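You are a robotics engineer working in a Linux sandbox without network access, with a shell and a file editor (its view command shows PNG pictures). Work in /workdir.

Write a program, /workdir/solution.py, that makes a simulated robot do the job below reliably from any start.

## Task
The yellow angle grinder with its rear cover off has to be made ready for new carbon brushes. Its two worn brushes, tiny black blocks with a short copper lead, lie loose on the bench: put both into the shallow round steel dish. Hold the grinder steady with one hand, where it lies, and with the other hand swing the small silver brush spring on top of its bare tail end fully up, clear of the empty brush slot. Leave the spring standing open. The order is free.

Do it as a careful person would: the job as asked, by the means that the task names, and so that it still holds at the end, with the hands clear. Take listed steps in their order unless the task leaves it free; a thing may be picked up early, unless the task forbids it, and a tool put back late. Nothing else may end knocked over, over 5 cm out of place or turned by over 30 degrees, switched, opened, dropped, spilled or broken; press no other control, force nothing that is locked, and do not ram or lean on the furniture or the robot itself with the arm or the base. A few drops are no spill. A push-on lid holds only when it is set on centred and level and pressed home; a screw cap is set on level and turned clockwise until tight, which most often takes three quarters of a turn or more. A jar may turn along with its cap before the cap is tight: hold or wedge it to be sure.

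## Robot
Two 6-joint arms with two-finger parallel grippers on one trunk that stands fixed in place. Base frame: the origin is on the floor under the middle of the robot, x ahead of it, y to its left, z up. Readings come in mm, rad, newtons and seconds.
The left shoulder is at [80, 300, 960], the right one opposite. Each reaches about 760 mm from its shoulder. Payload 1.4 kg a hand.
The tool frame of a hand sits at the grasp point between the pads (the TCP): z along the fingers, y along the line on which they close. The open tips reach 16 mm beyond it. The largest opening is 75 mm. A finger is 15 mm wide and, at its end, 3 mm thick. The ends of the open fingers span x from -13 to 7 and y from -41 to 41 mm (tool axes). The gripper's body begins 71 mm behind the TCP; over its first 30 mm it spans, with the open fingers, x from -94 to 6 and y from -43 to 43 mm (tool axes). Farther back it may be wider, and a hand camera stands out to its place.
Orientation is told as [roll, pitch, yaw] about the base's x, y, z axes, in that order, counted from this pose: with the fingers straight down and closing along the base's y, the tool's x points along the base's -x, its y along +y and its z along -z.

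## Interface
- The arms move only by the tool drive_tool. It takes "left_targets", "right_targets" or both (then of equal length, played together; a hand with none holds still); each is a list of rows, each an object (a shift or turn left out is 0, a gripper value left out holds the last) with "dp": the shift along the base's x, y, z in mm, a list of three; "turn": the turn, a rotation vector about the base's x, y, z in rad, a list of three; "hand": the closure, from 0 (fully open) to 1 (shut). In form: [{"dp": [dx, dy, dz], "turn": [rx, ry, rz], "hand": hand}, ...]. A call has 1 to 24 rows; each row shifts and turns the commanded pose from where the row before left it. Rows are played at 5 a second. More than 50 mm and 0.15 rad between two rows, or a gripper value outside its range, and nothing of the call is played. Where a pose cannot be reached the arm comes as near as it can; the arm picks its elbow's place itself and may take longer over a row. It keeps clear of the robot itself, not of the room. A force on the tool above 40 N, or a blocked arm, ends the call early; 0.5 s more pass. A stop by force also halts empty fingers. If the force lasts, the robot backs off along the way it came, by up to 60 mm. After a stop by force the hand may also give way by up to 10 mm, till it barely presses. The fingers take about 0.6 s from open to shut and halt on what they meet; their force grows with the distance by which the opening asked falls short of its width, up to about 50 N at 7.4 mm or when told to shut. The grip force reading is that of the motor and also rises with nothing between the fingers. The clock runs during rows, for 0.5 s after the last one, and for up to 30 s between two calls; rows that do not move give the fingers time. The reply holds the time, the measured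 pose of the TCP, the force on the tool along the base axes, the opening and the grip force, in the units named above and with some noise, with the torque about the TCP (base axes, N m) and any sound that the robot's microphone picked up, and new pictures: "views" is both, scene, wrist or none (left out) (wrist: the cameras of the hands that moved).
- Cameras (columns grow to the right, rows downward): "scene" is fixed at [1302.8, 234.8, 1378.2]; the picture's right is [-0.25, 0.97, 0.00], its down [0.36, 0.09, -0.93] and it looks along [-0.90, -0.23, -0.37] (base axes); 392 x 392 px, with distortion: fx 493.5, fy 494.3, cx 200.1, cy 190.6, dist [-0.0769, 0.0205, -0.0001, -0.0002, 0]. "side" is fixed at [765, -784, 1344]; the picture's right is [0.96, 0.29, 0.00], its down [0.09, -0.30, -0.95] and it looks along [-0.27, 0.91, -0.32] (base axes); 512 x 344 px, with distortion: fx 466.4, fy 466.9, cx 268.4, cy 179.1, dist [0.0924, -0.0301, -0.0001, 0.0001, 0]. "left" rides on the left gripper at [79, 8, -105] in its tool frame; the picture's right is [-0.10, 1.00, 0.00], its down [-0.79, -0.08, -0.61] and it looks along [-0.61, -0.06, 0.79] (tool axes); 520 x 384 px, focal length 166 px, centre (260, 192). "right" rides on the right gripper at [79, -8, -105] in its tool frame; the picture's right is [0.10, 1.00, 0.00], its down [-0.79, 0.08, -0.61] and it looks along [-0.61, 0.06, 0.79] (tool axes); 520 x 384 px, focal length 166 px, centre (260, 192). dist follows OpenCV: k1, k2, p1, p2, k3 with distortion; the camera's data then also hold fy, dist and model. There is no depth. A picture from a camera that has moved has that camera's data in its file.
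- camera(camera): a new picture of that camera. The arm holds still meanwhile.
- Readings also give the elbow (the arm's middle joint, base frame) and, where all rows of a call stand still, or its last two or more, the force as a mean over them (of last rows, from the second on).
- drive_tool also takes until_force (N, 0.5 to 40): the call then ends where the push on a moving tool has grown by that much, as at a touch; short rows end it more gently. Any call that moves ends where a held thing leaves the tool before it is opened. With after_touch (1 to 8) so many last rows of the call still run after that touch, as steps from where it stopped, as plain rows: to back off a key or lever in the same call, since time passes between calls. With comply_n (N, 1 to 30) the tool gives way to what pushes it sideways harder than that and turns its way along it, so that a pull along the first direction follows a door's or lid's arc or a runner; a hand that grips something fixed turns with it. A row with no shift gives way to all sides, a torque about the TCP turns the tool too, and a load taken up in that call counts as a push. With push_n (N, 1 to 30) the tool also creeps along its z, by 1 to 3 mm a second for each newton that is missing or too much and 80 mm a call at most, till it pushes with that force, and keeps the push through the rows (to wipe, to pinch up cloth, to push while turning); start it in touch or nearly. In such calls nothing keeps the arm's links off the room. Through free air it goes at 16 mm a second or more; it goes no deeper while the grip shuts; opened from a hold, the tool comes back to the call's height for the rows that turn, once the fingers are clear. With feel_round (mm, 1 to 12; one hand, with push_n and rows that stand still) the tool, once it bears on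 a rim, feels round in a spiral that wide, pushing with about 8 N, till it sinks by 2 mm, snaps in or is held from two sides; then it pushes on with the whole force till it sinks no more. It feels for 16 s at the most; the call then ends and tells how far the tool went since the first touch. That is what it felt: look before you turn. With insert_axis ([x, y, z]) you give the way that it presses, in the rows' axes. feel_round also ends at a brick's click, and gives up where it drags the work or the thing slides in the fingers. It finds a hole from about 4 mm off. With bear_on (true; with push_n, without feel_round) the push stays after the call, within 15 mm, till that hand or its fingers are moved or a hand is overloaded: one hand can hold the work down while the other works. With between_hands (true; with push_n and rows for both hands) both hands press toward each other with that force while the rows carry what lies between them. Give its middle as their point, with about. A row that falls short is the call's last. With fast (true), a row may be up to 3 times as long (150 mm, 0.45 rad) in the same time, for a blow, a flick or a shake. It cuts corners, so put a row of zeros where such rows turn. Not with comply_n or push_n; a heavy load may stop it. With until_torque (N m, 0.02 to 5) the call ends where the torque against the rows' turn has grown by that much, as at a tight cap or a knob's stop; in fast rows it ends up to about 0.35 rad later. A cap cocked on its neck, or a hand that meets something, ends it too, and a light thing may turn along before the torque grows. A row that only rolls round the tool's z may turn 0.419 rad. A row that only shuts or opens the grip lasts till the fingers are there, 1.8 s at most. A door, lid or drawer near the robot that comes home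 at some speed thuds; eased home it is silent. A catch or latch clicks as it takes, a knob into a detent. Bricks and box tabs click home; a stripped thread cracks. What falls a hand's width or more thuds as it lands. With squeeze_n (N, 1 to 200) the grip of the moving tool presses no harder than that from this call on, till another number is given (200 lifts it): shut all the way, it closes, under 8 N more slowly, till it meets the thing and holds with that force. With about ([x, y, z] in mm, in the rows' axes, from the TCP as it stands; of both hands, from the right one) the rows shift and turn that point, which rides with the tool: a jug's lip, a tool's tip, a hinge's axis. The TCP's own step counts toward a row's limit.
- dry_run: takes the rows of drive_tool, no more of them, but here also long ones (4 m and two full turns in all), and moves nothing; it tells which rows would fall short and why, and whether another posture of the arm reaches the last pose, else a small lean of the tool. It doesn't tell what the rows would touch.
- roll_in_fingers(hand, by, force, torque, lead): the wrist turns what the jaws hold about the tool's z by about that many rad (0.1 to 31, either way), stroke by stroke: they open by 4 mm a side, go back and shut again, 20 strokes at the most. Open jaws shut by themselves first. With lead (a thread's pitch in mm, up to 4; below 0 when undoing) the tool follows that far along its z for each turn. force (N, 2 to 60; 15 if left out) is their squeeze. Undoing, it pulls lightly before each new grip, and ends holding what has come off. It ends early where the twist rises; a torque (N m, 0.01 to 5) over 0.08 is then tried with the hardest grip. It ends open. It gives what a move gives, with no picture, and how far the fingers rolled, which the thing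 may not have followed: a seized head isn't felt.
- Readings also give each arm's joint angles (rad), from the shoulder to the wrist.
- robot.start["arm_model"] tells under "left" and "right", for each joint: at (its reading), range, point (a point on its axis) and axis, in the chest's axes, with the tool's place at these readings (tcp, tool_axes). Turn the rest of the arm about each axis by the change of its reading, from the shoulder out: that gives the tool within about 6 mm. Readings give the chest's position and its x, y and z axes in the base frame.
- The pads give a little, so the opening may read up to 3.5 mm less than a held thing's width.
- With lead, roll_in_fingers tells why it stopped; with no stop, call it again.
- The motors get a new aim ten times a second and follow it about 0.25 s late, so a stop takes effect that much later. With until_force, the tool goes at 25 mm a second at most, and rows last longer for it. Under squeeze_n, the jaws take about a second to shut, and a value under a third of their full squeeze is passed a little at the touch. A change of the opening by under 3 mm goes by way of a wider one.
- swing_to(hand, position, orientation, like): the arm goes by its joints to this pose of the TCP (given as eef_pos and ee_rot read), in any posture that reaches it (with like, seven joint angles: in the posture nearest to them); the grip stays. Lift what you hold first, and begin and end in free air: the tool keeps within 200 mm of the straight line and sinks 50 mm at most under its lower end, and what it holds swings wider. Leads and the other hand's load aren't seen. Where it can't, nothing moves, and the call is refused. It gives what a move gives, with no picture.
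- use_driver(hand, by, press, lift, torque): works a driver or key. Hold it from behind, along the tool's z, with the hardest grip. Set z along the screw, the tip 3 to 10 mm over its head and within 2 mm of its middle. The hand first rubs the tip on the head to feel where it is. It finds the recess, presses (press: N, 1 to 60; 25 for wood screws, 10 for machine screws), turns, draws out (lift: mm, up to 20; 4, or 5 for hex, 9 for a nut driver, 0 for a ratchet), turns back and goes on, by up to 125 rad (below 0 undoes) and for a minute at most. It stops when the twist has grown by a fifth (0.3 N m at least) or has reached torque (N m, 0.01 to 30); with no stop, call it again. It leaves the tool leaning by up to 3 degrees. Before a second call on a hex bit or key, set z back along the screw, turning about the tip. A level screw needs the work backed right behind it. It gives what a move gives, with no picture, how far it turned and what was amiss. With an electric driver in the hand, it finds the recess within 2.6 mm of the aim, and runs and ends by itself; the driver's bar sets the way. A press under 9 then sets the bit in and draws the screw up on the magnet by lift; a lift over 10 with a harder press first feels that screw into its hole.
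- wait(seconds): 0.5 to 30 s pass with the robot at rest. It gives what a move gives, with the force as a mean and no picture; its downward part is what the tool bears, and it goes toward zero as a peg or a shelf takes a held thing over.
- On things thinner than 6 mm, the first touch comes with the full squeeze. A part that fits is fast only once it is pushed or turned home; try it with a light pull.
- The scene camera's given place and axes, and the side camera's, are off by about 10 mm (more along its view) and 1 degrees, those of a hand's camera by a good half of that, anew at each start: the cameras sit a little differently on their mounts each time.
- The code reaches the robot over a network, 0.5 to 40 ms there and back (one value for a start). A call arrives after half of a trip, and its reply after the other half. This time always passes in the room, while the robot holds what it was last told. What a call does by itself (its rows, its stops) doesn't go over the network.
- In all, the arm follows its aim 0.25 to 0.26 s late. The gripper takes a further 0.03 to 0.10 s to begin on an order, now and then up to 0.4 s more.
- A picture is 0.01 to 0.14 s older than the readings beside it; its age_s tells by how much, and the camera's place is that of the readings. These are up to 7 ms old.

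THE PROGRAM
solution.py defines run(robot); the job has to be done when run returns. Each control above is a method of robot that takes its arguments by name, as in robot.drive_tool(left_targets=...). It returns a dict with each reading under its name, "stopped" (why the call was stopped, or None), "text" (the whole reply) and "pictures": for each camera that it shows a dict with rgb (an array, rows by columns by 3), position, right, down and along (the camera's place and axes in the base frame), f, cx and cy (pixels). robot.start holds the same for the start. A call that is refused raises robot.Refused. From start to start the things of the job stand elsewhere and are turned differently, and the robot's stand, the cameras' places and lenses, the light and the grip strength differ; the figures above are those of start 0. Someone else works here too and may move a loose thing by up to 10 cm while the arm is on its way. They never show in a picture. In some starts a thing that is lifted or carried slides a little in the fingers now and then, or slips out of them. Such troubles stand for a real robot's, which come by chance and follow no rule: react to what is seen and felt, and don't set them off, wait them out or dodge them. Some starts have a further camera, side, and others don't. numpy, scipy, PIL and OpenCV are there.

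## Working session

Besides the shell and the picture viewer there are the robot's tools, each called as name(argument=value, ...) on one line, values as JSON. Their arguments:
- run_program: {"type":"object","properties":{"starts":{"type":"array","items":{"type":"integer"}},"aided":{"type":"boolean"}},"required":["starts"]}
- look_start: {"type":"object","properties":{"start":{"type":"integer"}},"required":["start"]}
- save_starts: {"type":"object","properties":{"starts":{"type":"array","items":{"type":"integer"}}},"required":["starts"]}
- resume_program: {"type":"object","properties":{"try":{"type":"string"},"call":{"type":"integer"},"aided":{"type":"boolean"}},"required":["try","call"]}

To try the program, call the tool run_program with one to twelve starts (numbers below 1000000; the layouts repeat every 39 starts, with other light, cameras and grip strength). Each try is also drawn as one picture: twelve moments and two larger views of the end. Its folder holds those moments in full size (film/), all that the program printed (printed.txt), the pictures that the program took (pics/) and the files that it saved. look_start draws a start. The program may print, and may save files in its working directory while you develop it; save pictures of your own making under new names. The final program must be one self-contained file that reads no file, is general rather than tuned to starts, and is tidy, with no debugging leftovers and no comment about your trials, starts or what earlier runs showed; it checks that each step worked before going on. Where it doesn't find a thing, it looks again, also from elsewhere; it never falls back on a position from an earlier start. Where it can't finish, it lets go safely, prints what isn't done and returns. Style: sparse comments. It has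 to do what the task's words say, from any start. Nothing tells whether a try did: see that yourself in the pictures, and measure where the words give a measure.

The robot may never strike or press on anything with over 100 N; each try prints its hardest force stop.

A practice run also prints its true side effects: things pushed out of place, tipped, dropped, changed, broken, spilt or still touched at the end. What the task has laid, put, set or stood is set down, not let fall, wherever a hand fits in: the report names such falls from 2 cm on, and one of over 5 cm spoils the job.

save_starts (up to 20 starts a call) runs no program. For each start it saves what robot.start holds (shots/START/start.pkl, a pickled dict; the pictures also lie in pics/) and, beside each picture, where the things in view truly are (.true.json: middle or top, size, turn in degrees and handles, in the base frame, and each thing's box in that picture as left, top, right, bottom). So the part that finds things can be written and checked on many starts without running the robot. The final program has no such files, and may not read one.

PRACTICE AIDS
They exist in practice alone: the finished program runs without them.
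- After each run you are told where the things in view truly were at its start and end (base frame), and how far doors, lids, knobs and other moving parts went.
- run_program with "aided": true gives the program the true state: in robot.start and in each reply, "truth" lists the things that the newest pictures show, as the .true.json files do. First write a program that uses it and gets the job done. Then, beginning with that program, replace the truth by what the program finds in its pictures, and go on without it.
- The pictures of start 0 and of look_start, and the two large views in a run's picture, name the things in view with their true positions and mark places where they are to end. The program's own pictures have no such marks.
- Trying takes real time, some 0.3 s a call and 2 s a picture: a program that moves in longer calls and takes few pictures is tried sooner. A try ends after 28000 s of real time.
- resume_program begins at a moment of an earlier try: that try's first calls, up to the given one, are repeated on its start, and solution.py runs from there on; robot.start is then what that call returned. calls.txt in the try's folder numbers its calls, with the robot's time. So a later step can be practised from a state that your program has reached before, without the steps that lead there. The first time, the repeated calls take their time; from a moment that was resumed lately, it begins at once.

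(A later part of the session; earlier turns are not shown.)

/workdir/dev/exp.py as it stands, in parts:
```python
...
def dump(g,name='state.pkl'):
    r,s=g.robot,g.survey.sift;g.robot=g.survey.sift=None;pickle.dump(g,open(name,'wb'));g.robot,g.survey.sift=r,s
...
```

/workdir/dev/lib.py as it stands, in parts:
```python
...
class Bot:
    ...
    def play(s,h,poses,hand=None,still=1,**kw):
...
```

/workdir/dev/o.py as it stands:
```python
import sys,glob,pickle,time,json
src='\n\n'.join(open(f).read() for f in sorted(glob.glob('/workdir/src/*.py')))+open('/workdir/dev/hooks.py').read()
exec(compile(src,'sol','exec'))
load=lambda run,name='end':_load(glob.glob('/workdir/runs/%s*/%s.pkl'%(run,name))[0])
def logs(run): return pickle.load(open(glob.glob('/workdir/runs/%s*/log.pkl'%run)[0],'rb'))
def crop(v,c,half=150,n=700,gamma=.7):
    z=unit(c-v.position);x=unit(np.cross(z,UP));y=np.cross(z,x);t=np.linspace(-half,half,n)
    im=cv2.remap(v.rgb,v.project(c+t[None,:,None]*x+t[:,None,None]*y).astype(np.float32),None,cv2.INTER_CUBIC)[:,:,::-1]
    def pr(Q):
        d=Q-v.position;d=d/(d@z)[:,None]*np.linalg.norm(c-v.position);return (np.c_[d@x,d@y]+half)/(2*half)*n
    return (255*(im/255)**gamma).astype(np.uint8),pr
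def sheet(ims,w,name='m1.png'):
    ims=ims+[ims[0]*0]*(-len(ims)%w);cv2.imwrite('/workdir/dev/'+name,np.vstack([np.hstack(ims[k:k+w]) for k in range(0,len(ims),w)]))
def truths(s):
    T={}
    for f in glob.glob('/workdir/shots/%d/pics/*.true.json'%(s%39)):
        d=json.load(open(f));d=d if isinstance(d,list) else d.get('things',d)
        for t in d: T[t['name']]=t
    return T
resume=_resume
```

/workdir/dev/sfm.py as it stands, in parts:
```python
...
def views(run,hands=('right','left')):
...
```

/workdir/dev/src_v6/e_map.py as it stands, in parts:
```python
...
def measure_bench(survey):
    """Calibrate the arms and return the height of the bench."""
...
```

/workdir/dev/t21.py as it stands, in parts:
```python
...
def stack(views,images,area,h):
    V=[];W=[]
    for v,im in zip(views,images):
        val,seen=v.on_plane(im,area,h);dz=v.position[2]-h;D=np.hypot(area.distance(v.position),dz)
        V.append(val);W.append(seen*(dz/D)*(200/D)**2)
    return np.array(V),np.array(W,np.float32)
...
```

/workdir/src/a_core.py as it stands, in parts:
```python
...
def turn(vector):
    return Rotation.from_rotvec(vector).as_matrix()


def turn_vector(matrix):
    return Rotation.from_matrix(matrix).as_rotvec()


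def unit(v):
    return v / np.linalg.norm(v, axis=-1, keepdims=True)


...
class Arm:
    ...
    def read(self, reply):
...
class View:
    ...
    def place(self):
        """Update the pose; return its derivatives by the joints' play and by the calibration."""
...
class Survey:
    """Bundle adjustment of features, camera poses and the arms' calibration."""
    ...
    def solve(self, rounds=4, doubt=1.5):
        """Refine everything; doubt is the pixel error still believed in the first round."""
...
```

```bash
cd /workdir; ls runs/068_start402 runs/068_start402/film; cat runs/068_start402/printed.txt | cut -c1-250 | head -20; cd dev; cat > t147.py <<'E'
from o import *
log,calls=logs('067_start402')
for k in list(range(40,62))+list(range(94,99))+list(range(173,186)):
    if 'time_s' in log[k]: print(k,len(calls[k][1].get('left_targets',[])),log[k]['time_s'],np.degrees(log[k]['left_joint angles']).round(1)[[0,1,3,4,5,6]].tolist(),log[k]['left_force'],log[k]['left_moment'],log[k]['left_elbow'],log[k]['left_eef_pos'],(log[k]['stopped'] or '')[:30])
E
python t147.py
```

```text
runs/068_start402:
calls.txt
film
film.png
pics
printed.txt
solution.py

runs/068_start402/film:
00_0s.png
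01_7s.png
02_18s.png
03_25s.png
04_31s.png
05_39s.png
06_54s.png
07_60s.png
08_83s.png
09_88s.png
10_101s.png
11_103s.png
[519.3, -138.3, 1051.0] [30.2 57.9  0.  35.3 21.2 37.4 37. ] [-13.3, 6.4, -2.6]
[ 448.6  -29.4 1029.7] [ 0.545 -0.82   0.174] ['position', 'right', 'down', 'along', 'f', 'cx', 'cy', 'age_s', 'rgb']
[ 448.6  -29.4 1029.7] [ 0.545 -0.82   0.174] 
[ 448.6  -29.4 1029.7] [ 0.545 -0.82   0.174] 
[ 448.6  -29.4 1029.7] [ 0.545 -0.82   0.174] 
[ 448.6  -29.4 1029.7] [ 0.545 -0.82   0.174] 
[ 448.6  -29.4 1029.7] [ 0.545 -0.82   0.174] 
[ 448.6  -29.4 1029.7] [ 0.545 -0.82   0.174] 
[ 448.6  -29.4 1029.7] [ 0.545 -0.82   0.174] 
[ 448.6  -29.4 1029.7] [ 0.545 -0.82   0.174] 
[ 448.6  -29.4 1029.7] [ 0.545 -0.82   0.174] 
[ 448.6  -29.4 1029.7] [ 0.545 -0.82   0.174] 
[ 448.6  -29.4 1029.7] [ 0.545 -0.82   0.174] 
[519.4, -138.3, 1051.0] [30.1 57.9  0.  35.2 21.2 37.4 37. ] [-13.5, 6.8, -3.0]
[519.4, -138.3, 1051.0] [30.1 57.9  0.  35.2 21.2 37.4 37. ] [-13.7, 6.9, -3.4]
[519.5, -138.3, 1051.0] [30.1 57.9  0.  35.2 21.2 37.4 37. ] [-13.2, 6.7, -2.9]
[519.5, -138.3, 1051.0] [30.1 57.9  0.  35.2 21.2 37.4 37. ] [-12.0, 6.3, -2.1]
40 1 83.0 [-16.3, 7.0, 75.7, 67.6, 60.2, 42.8] [-3.1, -1.0, -3.8] [-0.07, -0.09, 0.02] [110.5, 316.6, 1222.8] [436.1, 296.8, 1119.9] 
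41 24 88.3 [42.3, 28.6, 77.9, 6.5, 51.8, -65.9] [-2.4, 1.5, 3.1] [0.08, 0.15, 0.09] [167.7, 201.1, 1188.7] [457.7, -158.3, 1073.0] 
42 5 89.8 [42.5, 31.8, 78.4, 5.6, 51.6, -66.2] [-2.0, 2.1, -0.2] [-0.03, -0.01, 0.01] [175.8, 190.9, 1183.0] [460.3, -164.2, 1040.3] 
44 6 91.9 [42.5, 25.5, 77.9, 6.1, 51.7, -66.4] [5.4, -5.8, 1.9] [0.08, 0.02, -0.02] [159.6, 210.7, 1197.0] [451.2, -156.1, 1107.4] 
45 15 95.5 [30.2, 52.0, 36.7, 19.8, 37.9, 36.5] [-11.7, 7.4, -4.2] [-0.03, -0.13, 0.03] [257.5, 186.7, 1120.0] [511.6, -133.0, 1104.9] 
46 8 97.6 [30.2, 57.9, 35.3, 21.2, 37.4, 37.0] [-13.5, 7.2, -2.9] [-0.08, -0.08, 0.06] [271.3, 177.4, 1101.7] [519.1, -138.2, 1051.3] 
48 2 98.8 [30.1, 58.0, 34.6, 22.0, 37.4, 36.9] [0.1, 0.1, -0.4] [-0.04, 0.01, -0.01] [271.3, 177.4, 1101.7] [519.0, -137.7, 1052.7] 
49 9 101.2 [39.1, 39.7, 54.1, 31.2, 103.2, 61.2] [2.8, -1.1, 1.4] [0.04, 0.09, -0.09] [210.2, 182.7, 1162.6] [545.7, -93.9, 1048.1] 
50 6 102.9 [39.2, 41.9, 54.8, 29.7, 103.3, 61.6] [0.9, -0.7, 2.4] [-0.02, 0.03, -0.02] [214.2, 175.9, 1156.6] [549.6, -98.5, 1025.1] 
52 1 104.4 [39.2, 41.9, 54.5, 30.2, 103.5, 61.6] [6.0, -4.0, 2.6] [-0.01, 0.1, -0.04] [212.9, 177.2, 1156.0] [549.0, -97.5, 1025.9] 
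53 16 108.1 [53.5, 55.2, 35.1, 24.7, 126.6, -29.7] [-5.3, 7.0, -1.9] [-0.07, 0.02, -0.01] [198.5, 111.5, 1109.7] [535.8, -147.2, 1052.5] 
55 4 109.8 [53.6, 52.3, 34.8, 24.8, 126.7, -29.9] [8.5, -11.8, 3.2] [0.14, 0.04, 0.0] [194.2, 116.4, 1119.1] [532.0, -142.4, 1085.1] 
56 17 113.7 [49.6, 22.8, 100.3, -31.0, 142.7, 74.3] [3.9, -5.9, 0.5] [0.14, 0.1, -0.05] [137.3, 205.6, 1204.1] [509.4, -63.7, 1100.4] 
57 6 115.4 [49.6, 25.8, 100.8, -31.5, 142.8, 75.1] [-0.6, 0.3, 1.5] [-0.02, 0.02, -0.03] [148.6, 198.0, 1198.5] [513.5, -67.9, 1070.3] 
59 3 117.4 [49.6, 22.7, 100.5, -31.4, 142.9, 74.7] [2.0, -2.9, 0.6] [-0.01, 0.04, -0.04] [138.8, 210.2, 1203.4] [509.3, -62.8, 1101.4] 
60 14 120.7 [-16.3, 6.7, 76.4, 67.1, 60.3, 42.9] [-2.9, -1.8, -3.4] [0.1, -0.05, 0.02] [112.2, 311.0, 1221.7] [435.7, 297.1, 1118.7] 
61 4 122.0 [-16.4, 8.1, 76.4, 67.0, 60.2, 42.9] [-3.4, -2.9, -3.1] [0.06, -0.04, -0.03] [115.7, 314.3, 1222.4] [439.7, 298.5, 1110.2] 
94 15 187.7 [21.3, 50.3, 56.8, -11.8, 85.9, 73.3] [-11.2, 4.4, -1.7] [-0.01, -0.02, 0.01] [265.7, 220.5, 1128.2] [701.8, -7.7, 1079.2] 
95 4 189.0 [21.3, 51.2, 56.8, -11.6, 85.8, 73.1] [-8.6, 2.9, -0.3] [-0.01, -0.03, 0.03] [271.2, 218.8, 1124.0] [702.8, -9.1, 1067.5] 
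97 8 192.2 [21.2, 42.9, 55.8, -10.3, 85.5, 73.0] [-2.3, 0.8, 0.5] [0.01, 0.01, 0.0] [246.7, 232.0, 1153.5] [681.4, -0.1, 1169.3] stopped in row 8 (left hand): 
98 4 193.7 [21.2, 39.2, 55.3, -9.7, 85.5, 72.9] [13.0, -4.4, 4.0] [0.04, 0.12, 0.03] [234.3, 231.4, 1167.7] [667.1, 5.8, 1213.7] 
174 11 337.1 [33.0, 42.3, 57.9, -14.3, 76.4, -77.9] [3.6, -2.7, 1.6] [0.12, 0.07, 0.09] [224.0, 190.6, 1154.9] [644.1, -76.6, 1179.8] 
175 24 342.6 [26.7, 52.4, 32.4, 6.9, 116.1, 92.9] [-17.1, 7.6, -7.8] [0.03, -0.02, -0.09] [265.3, 198.7, 1120.3] [709.7, 11.5, 1198.9] 
176 16 344.4 [26.6, 58.3, 34.5, 7.2, 116.1, 93.5] [14.3, -8.2, 3.7] [0.07, 0.12, -0.04] [279.4, 191.2, 1099.3] [729.4, 2.6, 1107.2] stopped in row 7 (left hand): 
177 4 345.8 [25.1, 52.8, 46.5, 11.8, 115.7, 91.8] [13.0, -7.1, 3.4] [0.05, 0.15, 0.04] [268.3, 201.3, 1116.9] [716.1, 29.0, 1052.9] 
179 9 349.1 [-3.4, 33.4, 74.8, -13.8, 67.9, 85.0] [5.2, -0.1, 2.0] [-0.06, 0.08, 0.04] [225.2, 310.2, 1181.1] [692.4, 234.6, 1141.3] 
181 24 354.7 [-2.4, 26.4, 84.2, -12.9, 40.3, -89.1] [4.5, 1.0, 1.5] [-0.08, 0.08, 0.08] [196.2, 307.8, 1196.7] [664.3, 226.7, 1137.0] 
182 4 356.1 [-2.3, 25.7, 85.6, -13.4, 38.4, -103.1] [5.6, 1.0, 0.3] [-0.04, 0.08, 0.04] [194.2, 306.0, 1197.6] [658.5, 219.9, 1145.6] 
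184 11 360.2 [20.8, 53.2, 29.5, 28.5, 116.9, -84.1] [-7.0, 2.9, -2.7] [0.04, 0.08, -0.08] [276.5, 216.3, 1116.8] [711.9, 174.3, 1131.0] stopped in row 11 (left hand):
185 6 362.0 [15.1, 35.5, 62.8, 4.7, 107.8, -66.0] [12.6, -4.4, 3.3] [0.11, 0.12, 0.03] [227.7, 255.4, 1175.7] [695.9, 221.1, 1131.7] 
```

```bash
cd /workdir/dev; cat > t148.py <<'E'
from o import *
run=sys.argv[1]
rig,keep,_=load(run);V=rig.survey.views;n0=len(load(run,'map_room').survey.views)
for a in rig.arms: a.calibration[:]=0
S=rig.survey=Survey(rig.arms)
for v in V: v.play[:]=0;v.place()
for v in V[:n0]: S.add(v)
b=measure_bench(S)
for v in V[n0:n0+16]: v.place();S.add(v)
S.solve()
P0=[(v.position.copy(),v.rotation.copy(),v.support) for v in S.views]
cal=[a.calibration.copy() for a in rig.arms]
S.PLAY=np.radians(np.ones(6)*float(sys.argv[2]));S.solve(12,8)
np.set_printoptions(precision=2)
for v,(p,r,s) in zip(S.views,P0): print(v.arm.name[0],np.degrees(v.q).round().astype(int).tolist(),s,v.support,(v.position-p).round(1),np.degrees(turn_vector(v.rotation@r.T)).round(2),np.degrees(v.play).round(2))
for a,c in zip(rig.arms,cal): print(np.degrees(c[:12]),c[12:15],np.degrees(c[15:18]),c[18:]);c=a.calibration;print(np.degrees(c[:12]),c[12:15],np.degrees(c[15:18]),c[18:])
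E
OMP_NUM_THREADS=1 python t148.py 067_start402 0.5
```

```text
l [43, -11, 112, 23, 152, -25] 104 104 [ 3.6 -1.5 -3.9] [ 0.06 -0.48 -0.12] [-0.15  0.27  0.73 -1.5   0.09 -0.13]
l [4, 21, 58, 71, 71, -99] 260 262 [ 2.1 -0.3  1.4] [ 0.03 -0.25 -0.07] [ 0.    0.04 -0.5   0.03  0.64  0.28]
l [7, 29, 46, 71, 81, -99] 301 301 [ 1.2 -0.2  1.3] [ 0.03 -0.31 -0.05] [-0.04 -0.34  0.23 -0.35  0.43  0.19]
l [-4, 39, 54, 15, 58, -74] 128 128 [ 1.2 -0.7  2. ] [ 0.05 -0.39 -0.08] [ 0.06  0.12 -0.2  -0.04  0.4   0.16]
l [37, 31, 51, 54, 104, -71] 154 154 [ 2.2 -2.   0. ] [ 0.02 -0.35 -0.05] [ 0.15  0.35 -0.3  -0.05  0.39  0.24]
l [26, 32, 41, 67, 90, 0] 133 131 [ 1.9 -1.6 -1.8] [ 0.02 -0.45 -0.12] [ 0.16  0.12 -0.08  0.26  0.26  0.22]
l [26, 29, 46, 72, 113, 105] 115 115 [ 2.5 -1.9 -1.8] [ 0.16 -0.41 -0.09] [ 0.09  0.21 -0.1  -0.28 -0.58  0.17]
l [40, 3, 104, 6, 107, 93] 146 148 [ 1.8 -0.3 -1.9] [ 0.03 -0.43 -0.18] [-0.45  0.19  0.25 -0.59 -1.06 -0.07]
l [-16, 8, 76, 68, 61, 43] 79 77 [ 2.9 -3.  -1.5] [ 0.25 -0.44 -0.09] [ 0.63  0.15 -0.36  0.01  0.12  0.54]
r [43, -10, 111, 24, 151, -25] 112 113 [ 0.4  1.1 -2.7] [ 0.   -0.48 -0.24] [ 0.62  0.03  0.26 -0.19  0.54 -0.05]
r [4, 21, 58, 72, 71, -99] 241 241 [-1.3 -0.1  0.6] [-0.08 -0.45 -0.27] [-0.12 -0.23  0.15 -0.08  0.04  0.24]
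r [7, 28, 47, 72, 81, -99] 266 267 [-1.2 -0.3  1.1] [-0.06 -0.42 -0.26] [-0.11 -0.09 -0.13  0.21 -0.04  0.15]
r [-4, 39, 54, 15, 58, -73] 152 152 [-0.1 -1.5  1.7] [-0.03 -0.4  -0.25] [-0.24  0.07  0.03  0.1  -0.12  0.1 ]
r [37, 31, 52, 54, 104, -72] 184 183 [ 0.4  0.3 -0.4] [-0.05 -0.42 -0.24] [ 0.18  0.29  0.04  0.06  0.09 -0.03]
r [26, 33, 39, 68, 91, 0] 177 177 [ 0.5  0.3 -0.4] [-0.04 -0.38 -0.22] [ 0.11 -0.07  0.16  0.25  0.32  0.08]
r [26, 29, 46, 72, 113, 105] 137 133 [ 0.9 -0.7 -0.6] [ 0.03 -0.41 -0.16] [ 0.04  0.14 -0.09  0.17 -0.04  0.18]
r [40, 3, 104, 6, 107, 93] 174 173 [ 1.9 -0.1 -2.5] [-0.08 -0.47 -0.18] [ 0.24  0.21  0.1  -0.02  0.25 -0.39]
r [-16, 8, 77, 67, 60, 43] 134 134 [-0.7  0.2 -0.7] [-0.01 -0.41 -0.22] [-0.28 -0.29 -0.04  0.18 -0.2   0.19]
l [42, 32, 78, 6, 52, -66] 62 62 [ 1.7 -1.7  0.9] [ 0.23 -0.23 -0.  ] [ 0.02  0.51 -0.95  0.97  0.76 -0.07]
l [30, 58, 35, 21, 37, 37] 84 92 [-2.8  4.1 -1.1] [ 0.09 -0.35 -0.09] [-0.09 -1.65  3.31  0.2  -0.48 -1.18]
l [39, 42, 55, 30, 103, 62] 115 114 [ 1.7 -0.4 -0.2] [ 0.1  -0.33 -0.17] [-0.25  0.5  -1.14  1.01 -0.67 -0.07]
l [53, 55, 35, 25, 127, -30] 179 180 [ 2.5 -0.9 -1.1] [ 0.01 -0.42 -0.17] [-0.27  0.49 -0.31  0.11  0.04 -0.03]
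l [50, 26, 101, -32, 143, 75] 112 109 [ 2.1  0.7 -0.7] [ 0.01 -0.39 -0.23] [-0.45  0.16  0.01 -0.22 -1.28 -0.24]
r [23, 34, 65, 49, 64, -52] 95 97 [ 1.2 -0.7  0.4] [-0.08 -0.42 -0.23] [-0.21 -0.02  0.12  0.09  0.25 -0.02]
r [16, 15, 112, -16, 103, 59] 193 196 [ 2.5 -0.8 -0.7] [ 0.07 -0.4  -0.16] [-0.11  0.13 -0.03  0.05 -0.27 -0.25]
r [30, 21, 88, 27, 153, 93] 148 148 [ 2.1 -1.5 -0.7] [ 0.07 -0.42 -0.13] [ 0.01  0.15  0.12 -0.39 -0.24 -0.15]
r [21, 24, 86, 22, 123, 64] 223 225 [ 2.4 -1.  -0.6] [ 0.08 -0.39 -0.15] [-0.1   0.14 -0.05  0.02 -0.2  -0.08]
r [30, 21, 102, -5, 92, -68] 137 135 [ 1.4 -0.7  0.4] [-0.05 -0.4  -0.22] [-0.12  0.06  0.04  0.13 -0.02 -0.27]
l [-3, 13, 100, 14, 67, -52] 54 54 [ 1.3  1.  -0.2] [ 0.07 -0.38 -0.12] [-0.07  0.09 -0.11  0.09  0.39 -0.14]
l [-1, 34, 59, 46, 87, 9] 61 61 [-0.3 -2.8 -0.2] [ 0.16 -0.41 -0.12] [ 0.32 -0.2  -0.15  0.5   0.35  0.31]
l [1, 2, 120, -11, 141, 79] 22 22 [-0.3 -2.9 -0.6] [ 0.38 -0.4  -0.1 ] [ 0.62 -0.11  0.27 -0.18 -0.13  0.35]
l [21, 51, 57, -12, 86, 73] 74 74 [-1.9 -1.4  3.2] [ 0.05 -0.29 -0.13] [-0.03 -0.31 -0.18  0.82 -0.61 -0.05]
l [23, 55, 46, -2, 33, -74] 25 25 [0.7 1.8 1.1] [ 0.16 -0.3   0.31] [-0.18  0.02  0.13  0.26  0.71 -0.13]
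l [35, 25, 98, -35, 95, -104] 129 132 [ 2.7 -0.2  1.4] [-0.18 -0.17 -0.18] [-0.27  0.17 -0.87 -0.71 -0.45  0.15]
[-0.33 -0.13  0.1  -0.74 -0.49  2.35  0.    0.47  0.04  0.34  0.17 -0.  ] [ 8.53 -0.65 -6.84] [ 0.13  0.07 -0.12] [-18.16  -3.91   5.27]
[-0.38 -0.15  0.2  -0.63 -0.31  2.4   0.    0.03  0.04  0.02 -0.01 -0.  ] [ 8.03 -0.76 -6.18] [ 0.15  0.13 -0.12] [-16.72  -3.35   2.49]
[-0.33  0.38 -1.27  9.14 -1.2   0.67  0.    0.74 -0.14 -0.1   0.49  0.  ] [10.5   1.79 -3.81] [-0.15  0.03 -0.22] [18.16  3.91 -5.27]
[-0.38  1.24 -0.96  8.23 -1.07  0.64  0.    0.19 -0.14  0.26  0.17 -0.  ] [10.31  2.37 -1.83] [-0.7  -0.26 -0.14] [16.72  3.35 -2.49]
```

```bash
cd /workdir/dev; cat > t149.py <<'E'
from o import *
for run in sys.argv[1:]:
    rig,keep,_=load(run);V=rig.survey.views[:90];n0=len(load(run,'map_room').survey.views)
    for a in rig.arms: a.calibration[:]=0
    S=rig.survey=Survey(rig.arms)
    for v in V: v.play[:]=0;v.place()
    for v in V[:n0]: S.add(v)
    b=measure_bench(S)
    for v in V[n0:]: v.place();S.add(v)
    S.solve()
    S.PLAY=np.radians(np.ones(6)*1.0);S.solve(12,8)
    pickle.dump(([(v.arm.name,v.q,v.levers,v.position,v.rotation,v.support,v.opening) for v in V],{a.name:{k:v for k,v in a.__dict__.items()} for a in rig.arms}),open('free_%s.pkl'%run,'wb'))
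    print(run,len(V),np.median([v.support for v in V]));del rig,keep,V,S
E
time OMP_NUM_THREADS=2 timeout 550 python t149.py 067_start441 067_start363 055_start248
cat > t150.py <<'E'
from o import *
np.set_printoptions(precision=1)
def fit(run,name,groups,show=False):
    V,A=pickle.load(open('free_%s.pkl'%run,'rb'));a=object.__new__(Arm);a.__dict__.update(A[name])
    V=[v for v in V if v[0]==name and v[5]>60]
    Q=np.array([v[1] for v in V]);L=np.array([v[2] for v in V]);P=np.array([v[3] for v in V]);R=np.array([v[4] for v in V])
    sizes=dict(off=(6,.1),sag=(6,.02),mount=(3,20),mturn=(3,.03),base=(3,60),bturn=(3,.02),scale=(1,.02),gain=(6,.03),**{'s%d'%i:(3,50) for i in range(1,6)},**{'t%d'%i:(3,.05) for i in range(1,6)})
    use=['off','sag','mount','mturn','base','bturn','scale']+groups
    sp=np.concatenate([[sizes[g][1]]*sizes[g][0] for g in use])
    def un(x):
        p={g:np.zeros(s[0]) for g,s in sizes.items()};k=0
        for g in use: p[g]=x[k:k+sizes[g][0]];k+=sizes[g][0]
        return p
    def err(x):
        p=un(x*sp);q=Q+p['off']+p['sag']*L-a.zero+p['gain']*(Q-a.zero);r=np.tile(turn(p['bturn']),(len(Q),1,1));s=np.tile(p['base']+a.points[0]-r[0]@a.points[0],(len(Q),1))
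        for i in range(6):
            st=turn(a.axes[i]*q[:,i:i+1])
            if i<5: st=st@turn(p['t%d'%(i+1)])
            s=s+np.einsum('nij,nj->ni',r,a.points[i]-st@a.points[i]);r=r@st
            if i<5: s=s+r@p['s%d'%(i+1)]
        pos=r@(a.tcp+a.tool@(a.lens_nominal[0]+p['mount']))+s;rot=r@a.tool@a.lens_nominal[1]@turn(p['mturn'])
        pos=pos+p['scale']*(pos-P.mean(0))
        return np.c_[P-pos,turn_vector(R@rot.transpose(0,2,1))*300]
    x=least_squares(lambda x:np.r_[err(x).ravel(),x],np.zeros(len(sp)),loss='soft_l1').x;e=err(x);p=un(x*sp)
    print(run[9:],name,len(V),groups,'pos rms %.2f max %.1f  rot %.2f deg'%(np.sqrt((e[:,:3]**2).sum(1).mean()),np.linalg.norm(e[:,:3],axis=1).max(),np.degrees(np.sqrt((e[:,3:]**2).sum(1).mean())/300)),
      'off',np.degrees(p['off']),'base',p['base'],*[p[g] if g[0]=='s' else np.degrees(p[g]) for g in groups if len(groups)<3 or show])
    if show:
        print('mount',p['mount'],'sag',np.degrees(p['sag']))
        for k in np.argsort(-np.linalg.norm(e[:,:3],axis=1))[:6]: print(np.degrees(Q[k]).round(),e[k])
if __name__=='__main__':
  for run in ('067_start441','067_start363'):
    for g in ([],['s2'],['s3'],['s4'],['s5'],['gain'],['t3','t4','t5'],['s2','s3','s4','s5','t1','t2','t3','t4','t5','gain']): fit(run,'left',g)
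E
python t150.py
```

```text
067_start441 90 183.5
067_start363 90 150.0
055_start248 90 233.5
441 left 62 [] pos rms 6.62 max 34.4  rot 1.09 deg off [-0.3  1.4 -2.   8.8 -1.4  0.4] base [18.9  5.8 -4.3]
441 left 62 ['s2'] pos rms 6.63 max 34.4  rot 1.08 deg off [-0.3 -0.1 -0.5  8.7 -1.3  0.4] base [19.6  5.2 -3.6] [ 6.1  0.8 -1.7]
441 left 62 ['s3'] pos rms 6.62 max 34.4  rot 1.08 deg off [-0.3  1.3  2.5  4.2 -1.3  0.4] base [18.5  5.6 -4.3] [-4.2  0.7 19.6]
441 left 62 ['s4'] pos rms 6.63 max 34.3  rot 1.08 deg off [-0.3  1.2 -2.4  9.1 -1.4  0.4] base [18.5  5.6 -5.4] [ 1.1  0.7 -0.2]
441 left 62 ['s5'] pos rms 6.63 max 34.3  rot 1.08 deg off [-0.3  1.2 -2.5  9.1 -1.4  0.4] base [18.6  5.8 -5.9] [0.7 0.3 5.9]
441 left 62 ['gain'] pos rms 6.53 max 34.1  rot 1.07 deg off [-0.3  2.1 -2.9  9.1 -1.4  0.4] base [19.2  5.8 -5.1] [ 0.1  0.6  0.  -0.1 -0.2 -0. ]
441 left 62 ['t3', 't4', 't5'] pos rms 6.62 max 34.4  rot 1.08 deg off [-0.3  1.4 -1.6  7.6 -1.3  0.8] base [18.8  5.4 -4.2]
441 left 62 ['s2', 's3', 's4', 's5', 't1', 't2', 't3', 't4', 't5', 'gain'] pos rms 6.54 max 34.0  rot 1.07 deg off [-0.3  1.6  1.7  3.2 -0.9  0.4] base [20.9  4.6 -3.3]
363 left 55 [] pos rms 5.95 max 30.0  rot 0.87 deg off [-0.4  0.9 -1.   8.4 -1.3  0.2] base [21.3  4.1 -6.7]
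363 left 55 ['s2'] pos rms 5.95 max 30.0  rot 0.87 deg off [-0.4  0.  -0.2  8.4 -1.3  0.2] base [21.3  3.9 -6.6] [ 3.9  0.4 -0.4]
363 left 55 ['s3'] pos rms 5.96 max 30.1  rot 0.87 deg off [-0.4  0.9  2.9  4.5 -1.3  0.2] base [20.8  4.  -6.6] [-3.5  0.4 16.8]
363 left 55 ['s4'] pos rms 5.95 max 30.2  rot 0.87 deg off [-0.4  0.7 -1.3  8.8 -1.3  0.2] base [21.6  3.7 -9.7] [1.2 0.5 1.2]
363 left 55 ['s5'] pos rms 5.93 max 30.1  rot 0.87 deg off [-0.5  0.7 -1.1  8.5 -1.3  0.2] base [21.3  4.3 -7.4] [ 0.3 -0.5  2.4]
363 left 55 ['gain'] pos rms 5.95 max 29.9  rot 0.86 deg off [-0.5  1.  -1.1  8.4 -1.3  0.2] base [21.5  4.  -6.7] [ 0.1  0.1  0.   0.1 -0.1 -0. ]
363 left 55 ['t3', 't4', 't5'] pos rms 5.91 max 30.0  rot 0.87 deg off [-0.4  0.9 -0.8  7.2 -1.6 -0.6] base [21.2  4.1 -6.5]
363 left 55 ['s2', 's3', 's4', 's5', 't1', 't2', 't3', 't4', 't5', 'gain'] pos rms 5.89 max 30.0  rot 0.86 deg off [-0.3  1.3  1.7  3.2 -0.9  0.2] base [ 21.3   3.9 -10. ]
real	1m40.811s
user	2m24.144s
sys	0m13.992s
```

```bash
cd /workdir/dev; cat > t151.py <<'E'
from t150 import *
import t150
s=open('t150.py').read().replace("[:6]: print(np.degrees(Q[k]).round(),e[k])","[:22]: print(np.degrees(Q[k]).round().astype(int).tolist(),V[k][5],e[k],'radial %.1f'%(e[k,:2]@unit(P[k,:2]-a.points[0][:2])))").split("if __name__")[0]
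exec(s)
fit('067_start441','left',[],True);fit('067_start441','right',[],True);fit('055_start248','right',[],True)
E
python t151.py
```

```text
441 left 62 [] pos rms 6.62 max 34.4  rot 1.09 deg off [-0.3  1.4 -2.   8.8 -1.4  0.4] base [18.9  5.8 -4.3]
mount [10.4  3.5 -6.8] sag [ 0.   0.3  0.1  0.5  0.7 -0.3]
[3, 34, 74, 1, 101, 110] 191 [  1.7   0.5  34.3  -1.2 -25.2  -0.4] radial 1.5
[-15, 64, 41, -8, 39, 107] 217 [ -0.4   0.  -27.   -7.2  28.8   0.8] radial -0.4
[53, 54, 36, 24, 125, -33] 222 [ -1.    1.1 -17.6  16.4  13.1  -0.6] radial -1.5
[26, 29, 61, 34, 79, -92] 337 [ 7.2 -3.8 12.7 -1.6 -2.7 -0.4] radial 7.9
[-8, 51, 40, 56, 63, -56] 270 [-4.4 -2.  -2.6 -0.2  0.6 -0.2] radial -4.8
[-8, 49, 40, 58, 63, -56] 315 [-3.7 -1.4 -3.4 -0.1  0.7 -0. ] radial -4.0
[20, 54, 43, -10, 63, 57] 214 [-4.   1.3 -0.4  0.3 -0.2  0.1] radial -4.1
[26, 55, 42, -3, 99, 99] 212 [-3.7  1.8 -0.9  0.1 -0.1 -0.5] radial -4.0
[-9, 47, 40, 59, 63, -57] 344 [-2.6 -1.4 -2.6 -0.3 -0.  -0. ] radial -2.9
[22, 56, 44, 16, 103, 108] 215 [-3.4  0.9 -1.   0.6 -0.1  0.2] radial -3.4
[43, -10, 111, 24, 152, -25] 175 [-1.2  1.5 -3.   0.2 -1.8 -0.5] radial -1.5
[8, 44, 43, 29, 66, -114] 227 [-3.2  1.3 -0.6 -0.  -0.2  0.5] radial -3.2
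[40, 2, 104, 6, 107, 93] 218 [-0.5  1.  -2.7 -0.6  0.2  0.4] radial -1.1
[51, 51, 50, 16, 107, -35] 109 [ 2.  -1.9  0.7 -0.1  0.2 -0.3] radial 2.8
[43, 40, 54, 1, 129, -81] 253 [ 2.1 -1.4  1.2 -0.2  0.2 -0.7] radial 2.5
[19, 44, 45, 48, 61, 21] 111 [-2.   0.8 -0.9  0.2 -0.1 -0.1] radial -2.1
[46, 43, 57, 27, 132, 71] 184 [ 1.7 -1.4  0.7  0.8 -0.5 -0.4] radial 2.1
[9, 46, 67, -3, 126, -42] 98 [-0.8 -0.6  2.  -0.   0.   0. ] radial -0.9
[37, 31, 52, 54, 104, -71] 220 [ 1.1 -1.7 -0.5 -0.3  0.2 -0.7] radial 1.6
[43, 47, 53, 18, 82, 9] 81 [ 1.1 -1.6  0.4  0.2 -0.2 -0.2] radial 1.9
[-26, 38, 83, -24, 32, 87] 191 [1.2 0.5 1.4 0.1 0.2 0.9] radial 1.3
[23, 17, 101, -2, 114, 87] 117 [-1.8 -0.1 -0.3 -0.4 -0.4 -0.6] radial -1.5
441 right 24 [] pos rms 0.59 max 1.3  rot 0.10 deg off [-0.8  0.2  0.4 -0.6 -0.8  2.5] base [-15.3  -3.7   2. ]
mount [-4.4  3.2 -0.8] sag [-0.   0.4 -0.2  0.5  0.6 -0.3]
[-4, 38, 55, 14, 58, -73] 148 [-1.2  0.5  0.3 -0.3 -0.1 -0.9] radial -1.2
[23, 34, 81, 4, 81, -57] 138 [ 0.6 -0.8 -0.3 -0.1  0.4 -0.2] radial 0.4
[-16, 8, 76, 67, 60, 43] 81 [ 0.6 -0.4 -0.7  0.3  0.1 -0.3] radial 0.5
[16, 51, 33, 64, 55, -72] 123 [ 0.  -0.9  0.   0.1  0.3 -0.1] radial -0.1
[29, 28, 47, 70, 117, 15] 173 [-0.4 -0.6  0.5  0.5 -0.1  0. ] radial -0.6
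[26, 32, 40, 67, 91, 0] 240 [-0.3 -0.4  0.5 -0.5 -0.4 -0.1] radial -0.5
[37, 31, 52, 53, 104, -72] 218 [ 0.1  0.6 -0.1  0.3  0.4  0.7] radial 0.4
[7, 28, 47, 71, 81, -99] 240 [ 0.1  0.4 -0.4  0.1 -0.4  0.1] radial 0.0
[15, 43, 61, 19, 79, 40] 149 [ 0.5  0.1  0.  -0.2  0.1 -0.2] radial 0.5
[39, 21, 73, 28, 122, -89] 293 [-0.1  0.3  0.3  0.4 -0.2  0. ] radial 0.1
[39, 11, 89, 17, 140, 87] 253 [-0.1  0.4 -0.  -0.5  0.4  0.2] radial 0.2
[21, 19, 98, 10, 126, 84] 166 [-0.2 -0.1  0.4 -0.  -0.2  0.2] radial -0.2
[26, 29, 46, 72, 113, 104] 250 [ 0.1  0.3  0.1 -0.2  0.2  0.3] radial 0.3
[4, 20, 59, 71, 71, -100] 239 [ 0.1 -0.2 -0.3  0.2 -0.3 -0.4] radial 0.1
[15, 28, 82, 21, 57, 16] 149 [-0.1  0.1 -0.3 -0.1  0.1  0.4] radial -0.1
[12, 52, 39, 36, 78, 48] 124 [-0.1 -0.1  0.3 -0.2  0.2 -0. ] radial -0.1
[14, 50, 41, 52, 95, 104] 170 [ 0.2  0.1  0.2 -0.3 -0.4  0.1] radial 0.3
[21, 33, 68, 49, 62, -54] 105 [-0.2  0.2 -0.1  0.2  0.3  0.5] radial -0.1
[21, 56, 33, 55, 134, 91] 129 [ 0.2 -0.1 -0.2 -0.4  0.2 -0.3] radial 0.2
[21, 22, 65, 40, 99, -56] 215 [ 0.1 -0.1 -0.2  0.4  0.3  0.2] radial 0.1
[9, 34, 75, 24, 39, 7] 106 [-0.2  0.1 -0.  -0.1 -0.3  0.6] radial -0.2
[16, 46, 57, 25, 53, -59] 128 [-0.2  0.1  0.  -0.3  0.3 -0.3] radial -0.2
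248 right 80 [] pos rms 0.94 max 2.5  rot 0.11 deg off [ 0.1  0.6 -0.6  2.  -0.9 -1.5] base [ 6.  -0.6 -3.4]
mount [ 4.7 -0.4 -4.9] sag [-0.   0.3 -0.3  0.6  0.8 -1.6]
[16, 79, 1, 27, 59, -86] 199 [ 0.5 -2.1 -1.1 -0.3  0.  -1.4] radial 0.1
[9, 77, 1, 28, 90, 104] 251 [ 0.5 -1.9 -1.1  0.1  0.2 -1.2] radial -0.2
[30, 56, 37, 13, 84, -26] 147 [-1.2  1.5  0.6 -0.1 -0.1 -0.8] radial -0.5
[24, 54, 65, -22, 39, -102] 105 [ 0.6  1.6 -0.1 -0.2  0.1 -0.4] radial 1.1
[11, 77, 0, 38, 62, -93] 144 [-0.2 -1.3  1.   0.1 -0.   0.1] radial -0.3
[32, 79, 2, 15, 104, -88] 220 [ 0.   1.6 -0.4  0.1  0.1  1.1] radial 0.5
[30, 66, 2, 45, 138, 107] 240 [ 0.   0.9 -1.2 -0.5  0.4  0.8] radial 0.5
[12, 80, 2, 30, 35, -92] 131 [-0.7 -0.3 -1.3  0.1  0.3 -0.1] radial -0.8
[19, 81, 2, 23, 60, -103] 284 [-0.5  0.2 -1.4 -0.2  0.6 -0.3] radial -0.4
[40, 3, 104, 6, 107, 93] 143 [-0.  -1.1 -0.9 -0.2  0.  -0.4] radial -0.9
[16, 73, 1, 33, 112, 105] 290 [-0.1  0.4 -1.3 -0.3  0.1  0.5] radial 0.1
[23, 71, 2, 39, 132, 97] 285 [ 0.3 -0.5 -1.2 -0.2  0.4 -0.1] radial 0.1
[26, 43, 74, -13, 87, -78] 197 [-0.2  0.9 -0.9 -0.1 -0.1  0.6] radial -0.0
[19, 53, 65, -17, 71, -82] 151 [-0.6 -1.  -0.4  0.1  0.1 -0.6] radial -0.7
[17, 63, 51, -8, 71, -74] 122 [ 0.5 -0.8 -0.6  0.4  0.2  0.3] radial 0.4
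[26, 32, 41, 67, 90, 0] 107 [ 0.7 -0.5  0.8  0.4 -0.4  0.3] radial 0.5
[29, 23, 89, 12, 96, -114] 274 [-0.9 -0.6 -0.1  0.6  0.1 -0.2] radial -1.0
[9, 73, 1, 27, 101, 87] 183 [-0.2  1.   0.1 -0.  -0.4  0.2] radial 0.2
[41, 58, 47, -6, 101, -96] 123 [ 0.9 -0.4  0.1  0.2  0.1 -0.2] radial 0.6
[18, 76, 0, 25, 55, -102] 350 [ 0.2  0.3  1.   0.  -0.3 -0.1] radial 0.2
[9, 77, 0, 44, 29, -116] 233 [-0.5  0.5  0.7  0.1  0.   0.3] radial -0.4
[12, 46, 65, -3, 92, 87] 192 [ 0.2  0.5 -0.8 -0.4  0.4 -0.5] radial 0.4
```

```bash
cd /workdir/dev; cat > t152.py <<'E'
from o import *
np.set_printoptions(precision=1)
def fwd(a,Q):
    r=np.tile(np.eye(3),(len(Q),1,1));s=np.zeros((len(Q),3));pts=[];ax=[]
    for i in range(6):
        pts.append(r@a.points[i]+s);ax.append(r@a.axes[i])
        st=turn(a.axes[i]*(Q-a.zero)[:,i:i+1]);s=s+np.einsum('nij,nj->ni',r,a.points[i]-st@a.points[i]);r=r@st
    return r@a.tcp+s,r@a.tool,np.stack(pts,1),np.stack(ax,1)
def fit(run,name,mode,show=False):
    V,A=pickle.load(open('free_%s.pkl'%run,'rb'));a=object.__new__(Arm);a.__dict__.update(A[name])
    V=[v for v in V if v[0]==name and v[5]>60]
    Q=np.array([v[1] for v in V]);L=np.array([v[2] for v in V]);P=np.array([v[3] for v in V]);R=np.array([v[4] for v in V])
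    sizes=dict(off=(6,.1),sag=(6,.02),mount=(3,20),mturn=(3,.03),base=(3,60),bturn=(3,.02),scale=(1,.02),c=(3,40),lam=(1,50))
    sp=np.concatenate([[s[1]]*s[0] for s in sizes.values()])
    def un(x):
        p={};k=0
        for g,s in sizes.items(): p[g]=x[k:k+s[0]];k+=s[0]
        return p
    def dq(q,p):
        pos,rot,pts,ax=fwd(a,q);J=np.concatenate([np.cross(ax,pos[:,None]-pts),ax*300],2).transpose(0,2,1)
        return (J.transpose(0,2,1)@np.linalg.solve(J@J.transpose(0,2,1)+np.eye(6)*p['lam'][0]**2,np.r_[p['c'],0,0,0][None,:,None].repeat(len(q),0)))[...,0]
    def err(x):
        p=un(x*sp);q=Q+p['off']+p['sag']*L
        if mode=='read': q=q+dq(Q,p)
        if mode=='true':
            q0=q
            for _ in range(12): q=q+.5*(q0+dq(q,p)-q)
        pos,rot=fwd(a,q)[:2];B=turn(p['bturn'])
        pos=(pos+rot@(a.lens_nominal[0]+p['mount'])-a.points[0])@B.T+a.points[0]+p['base'];rot=B@rot@a.lens_nominal[1]@turn(p['mturn'])
        pos=pos+p['scale']*(pos-P.mean(0))
        return np.c_[P-pos,turn_vector(R@rot.transpose(0,2,1))*300]
    x0=np.zeros(len(sp));x0[-1]=.3;x0[-4]=.5
    x=least_squares(lambda x:np.r_[err(x).ravel(),x],x0,loss='cauchy',f_scale=1.5).x;e=err(x);p=un(x*sp);n=np.linalg.norm(e[:,:3],axis=1)
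    print(run[9:],name,mode,np.percentile(n,[50,75,90]).round(2).tolist(),'off',np.degrees(p['off']),'base',p['base'],'c',p['c'],p['lam'],'mount',p['mount'])
    if show:
        for k in np.argsort(-n)[:8]: print('   ',np.degrees(Q[k]).round().astype(int).tolist(),V[k][5],e[k],'radial %.1f'%(e[k,:2]@unit(P[k,:2]-a.points[0][:2])))
for run in ('067_start441','067_start363'):
    for m in ('none','read','true'): fit(run,'left',m,m=='read')
for m in ('none','read','true'): fit('055_start248','right',m)
E
python t152.py
```

```text
441 left none [1.43, 2.35, 4.46] off [-0.3  1.3 -2.2  8.8 -1.4  0.4] base [19.4  5.8 -4.5] c [0. 0. 0.] [0.] mount [10.2  3.6 -6.8]
441 left read [0.94, 1.28, 1.71] off [-0.3  0.3  0.7  7.6 -1.4  0.4] base [-3.6  8.4 -0.5] c [31.  -4.9 -1.5] [4.7] mount [ 8.   3.3 -7.8]
    [3, 34, 74, 1, 101, 110] 191 [  0.9   0.5  33.8  -1.3 -25.2  -0.4] radial 0.8
    [-15, 64, 41, -8, 39, 107] 217 [  3.8   1.3 -27.   -6.9  28.7   0.7] radial 3.9
    [53, 54, 36, 24, 125, -33] 222 [  0.1   0.5 -16.8  15.8  13.1  -0.6] radial -0.2
    [26, 29, 61, 34, 79, -92] 337 [ 6.3 -3.3 11.9 -1.5 -2.6 -0.5] radial 6.8
    [9, 46, 67, -3, 126, -42] 98 [-1.4 -0.4  1.2 -0.   0.  -0. ] radial -1.4
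    [33, 43, 53, 48, 54, -50] 148 [ 0.2 -0.7 -1.7 -0.5  0.7 -0.8] radial 0.5
    [-8, 49, 40, 58, 63, -56] 315 [ 0.6 -0.9 -1.3 -0.   0.7  0.1] radial 0.3
    [37, 31, 52, 54, 104, -71] 220 [ 0.3 -0.6 -1.4 -0.2  0.2 -0.7] radial 0.5
441 left true [1.42, 2.22, 4.28] off [-0.3  1.  -1.4  8.6 -1.4  0.4] base [13.7  5.4 -2.4] c [ 7.1  0.3 -1.7] [30.] mount [ 9.9  3.4 -7.1]
363 left none [1.25, 1.68, 5.7] off [-0.4  0.8 -1.   8.5 -1.3  0.2] base [21.9  3.9 -7.3] c [0. 0. 0.] [0.] mount [ 6.5  1.5 -2.9]
363 left read [0.91, 1.25, 2.59] off [-0.4  0.6  0.2  8.  -1.3  0.2] base [-6.8  1.   0.5] c [34.1  1.3 -5.6] [0.] mount [ 5.   1.4 -3.6]
    [32, 40, 40, 39, 90, -116] 184 [  6.4  -3.6 -28.6  10.8  20.3  -0.3] radial 7.3
    [36, 21, 86, 7, 100, -100] 251 [  2.3  -0.9  23.3 -10.9 -16.4  -0.4] radial 2.4
    [-29, 33, 89, -9, 49, 61] 141 [  5.5   3.3  10.6   5.7 -11.4   0.4] radial 6.1
    [45, 22, 77, 42, 58, -59] 68 [ 4.6 -2.3  6.7 -4.2 -5.6 -0.5] radial 5.1
    [54, 2, 107, 16, 87, 8] 71 [-0.9 -1.   2.8  0.3 -0.3  0.3] radial 0.2
    [53, 5, 105, 14, 113, -10] 119 [ 0.7 -0.1  2.8  0.  -0.1 -0.2] radial 0.6
    [48, 38, 56, 52, 134, 102] 138 [ 1.7  1.4 -0.1  0.1 -0.5  0.2] radial 0.0
    [21, 15, 91, 5, 66, -109] 232 [ 0.4  1.5 -1.3 -0.1  0.2  1. ] radial 0.1
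363 left true [1.21, 1.69, 5.49] off [-0.4  0.7 -0.7  8.4 -1.3  0.2] base [19.4  3.2 -8.8] c [3.1 0.7 2.1] [27.8] mount [ 6.3  1.5 -3. ]
248 right none [0.67, 1.0, 1.5] off [ 0.1  0.6 -0.6  2.  -0.9 -1.5] base [ 6.  -0.6 -3.4] c [0. 0. 0.] [0.] mount [ 4.7 -0.4 -4.8]
248 right read [0.61, 0.96, 1.32] off [ 0.   0.2  0.1  1.7 -0.9 -1.5] base [ 1.6 -0.8 -1.4] c [ 5.8  0.8 -1.4] [8.3] mount [ 4.4 -0.4 -5. ]
248 right true [0.64, 0.95, 1.3] off [ 0.1  0.3 -0.1  1.8 -0.9 -1.5] base [ 3.3 -1.3  0.5] c [ 3.5  1.  -3.9] [20.2] mount [ 4.5 -0.4 -5. ]
```

```bash
cd /workdir/dev; cat > t153.py <<'E'
from o import *
for run,qs in (('067_start441',[[3,34,74,1,101,110],[-15,64,41,-8,39,107],[53,54,36,24,125,-33],[26,29,61,34,79,-92]]),('067_start363',[[32,40,40,39,90,-116],[36,21,86,7,100,-100],[-29,33,89,-9,49,61],[45,22,77,42,58,-59]])):
    log,calls=logs(run)
    for q in qs:
        for k,r in enumerate(log):
            if k and 'left_joint angles' in r and calls[k+1:k+2] and calls[k+1][0]=='camera' and np.abs(np.degrees(r['left_joint angles'])[[0,1,3,4,5,6]]-q).max()<1:
                print(run,q)
                for j in (k-2,k-1,k,k+2):
                    r=log[j]
                    if 'time_s' in r: print('   ',j,len(calls[j][1].get('left_targets',[])),r['time_s'],np.degrees(r['left_joint angles']).round(1)[[0,1,3,4,5,6]].tolist(),r['left_force'],r['left_eef_pos'],(r['stopped'] or '')[:30])
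E
python t153.py
```

```text
067_start441 [3, 34, 74, 1, 101, 110]
    284 16 502.5 [-14.6, 63.5, 41.3, -7.9, 39.5, 107.5] [-14.2, -3.8, -3.5] [734.4, 315.2, 1067.7] 
    286 9 505.1 [3.1, 34.5, 73.5, 1.3, 100.7, 110.2] [8.9, -1.2, 2.6] [715.9, 254.5, 1092.4] 
    288 6 507.2 [-9.0, 28.8, 87.7, -11.0, 65.7, 105.4] [6.4, 1.5, 1.2] [666.4, 287.3, 1091.6] 
067_start441 [-15, 64, 41, -8, 39, 107]
    282 0 495.9 [-17.3, 7.5, 81.6, 62.3, 59.1, 43.3] [3.0, 0.8, 2.0] [443.2, 302.6, 1094.0] 
    283 0 498.7 [-17.3, 7.5, 81.6, 62.3, 59.1, 43.3] [3.4, 0.4, 1.9] [443.2, 302.6, 1093.9] 
    284 16 502.5 [-14.6, 63.5, 41.3, -7.9, 39.5, 107.5] [-14.2, -3.8, -3.5] [734.4, 315.2, 1067.7] 
    286 9 505.1 [3.1, 34.5, 73.5, 1.3, 100.7, 110.2] [8.9, -1.2, 2.6] [715.9, 254.5, 1092.4] 
067_start441 [53, 54, 36, 24, 125, -33]
    48 4 102.4 [52.6, 30.4, 86.2, -24.0, 112.2, -45.7] [0.8, 0.7, 1.0] [505.9, -132.3, 1090.5] 
    50 6 104.7 [53.5, 53.7, 35.8, 24.1, 124.7, -32.7] [-9.9, 13.4, -4.7] [534.3, -148.9, 1065.1] 
    52 3 106.3 [53.6, 53.7, 32.4, 26.0, 125.0, -32.3] [-2.2, 5.0, -5.1] [533.1, -148.0, 1083.8] 
067_start441 [26, 29, 61, 34, 79, -92]
    116 10 216.0 [16.8, 50.2, 26.2, 43.0, 55.6, -96.6] [-2.0, 0.3, 0.3] [670.3, 55.9, 1133.9] stopped in row 9 (left hand): 
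    117 5 217.8 [26.3, 28.6, 61.3, 34.1, 78.8, -92.1] [10.0, -4.1, 3.8] [599.0, 45.8, 1116.7] 
    119 24 224.2 [-15.3, 8.3, 81.0, 61.0, 59.9, 37.3] [2.1, 0.8, 0.4] [448.1, 296.0, 1089.2] 
067_start363 [32, 40, 40, 39, 90, -116]
    140 7 250.8 [20.6, 14.8, 91.0, 4.7, 65.6, -109.4] [3.2, -1.7, 0.1] [584.4, 69.7, 1134.2] 
    142 6 252.8 [32.5, 39.7, 39.6, 38.9, 90.2, -116.0] [-10.8, 7.8, -7.8] [620.3, -9.6, 1170.8] 
    144 6 254.8 [35.7, 21.2, 86.3, 7.0, 100.0, -99.8] [7.3, -3.6, 3.6] [572.6, 20.1, 1101.4] 
067_start363 [36, 21, 86, 7, 100, -100]
    142 6 252.8 [32.5, 39.7, 39.6, 38.9, 90.2, -116.0] [-10.8, 7.8, -7.8] [620.3, -9.6, 1170.8] 
    144 6 254.8 [35.7, 21.2, 86.3, 7.0, 100.0, -99.8] [7.3, -3.6, 3.6] [572.6, 20.1, 1101.4] 
    146 1 256.8 [35.7, 20.1, 87.0, 6.8, 100.0, -99.9] [7.0, -4.5, 2.2] [570.0, 22.2, 1107.2] 
067_start363 [-29, 33, 89, -9, 49, 61]
    303 13 528.1 [-4.5, 40.8, 30.7, 65.3, 87.9, 38.7] [10.0, 0.9, 5.2] [605.3, 308.8, 1096.2] stopped in row 13 (left hand):
    304 7 531.7 [-29.3, 33.6, 89.5, -7.1, 49.0, 60.8] [9.9, 5.8, -1.5] [608.3, 449.7, 1000.6] 
    305 3 533.1 [-29.3, 33.0, 88.6, -8.6, 49.0, 60.8] [3.4, 1.4, 2.0] [612.6, 451.8, 1016.4] 
    307 3 534.5 [-29.2, 28.8, 89.8, -8.4, 48.9, 61.2] [-2.0, -0.9, 0.0] [605.0, 446.5, 1046.4] 
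067_start363 [45, 22, 77, 42, 58, -59]
    124 1 227.8 [26.3, 54.9, 35.5, 17.8, 44.6, -101.2] [9.5, -4.3, 2.4] [643.3, -87.3, 1108.5] 
    125 10 230.3 [45.5, 22.0, 77.8, 42.1, 58.4, -58.9] [6.2, -4.4, 2.2] [370.2, -93.3, 1023.1] 
    126 3 231.6 [45.5, 22.0, 77.0, 42.1, 58.3, -58.9] [-0.1, -0.1, 3.1] [371.6, -95.8, 1028.4] 
    128 2 232.8 [45.8, 21.5, 77.7, 42.5, 58.5, -58.9] [2.7, -2.1, 0.1] [367.3, -94.0, 1027.1] 
```

```bash
cd /workdir; cat > solution.py <<'E'
import numpy as np, cv2
def run(robot):
    ims=[]
    for w in (0,0.5,0.5,0.5,1,2,4):
        if w:
            r=robot.wait(seconds=w); print(r["time_s"],np.degrees(r["left_joint angles"]).round(2).tolist())
        p=robot.camera(camera="left")["pictures"]["left"]; ims.append(cv2.cvtColor(p["rgb"],cv2.COLOR_RGB2GRAY).astype(np.float32)[40:170,140:380].copy())
    for im in ims: print(np.round(cv2.phaseCorrelate(im.copy(),ims[-1].copy())[0],2))
E
```

```text
(no output)
```

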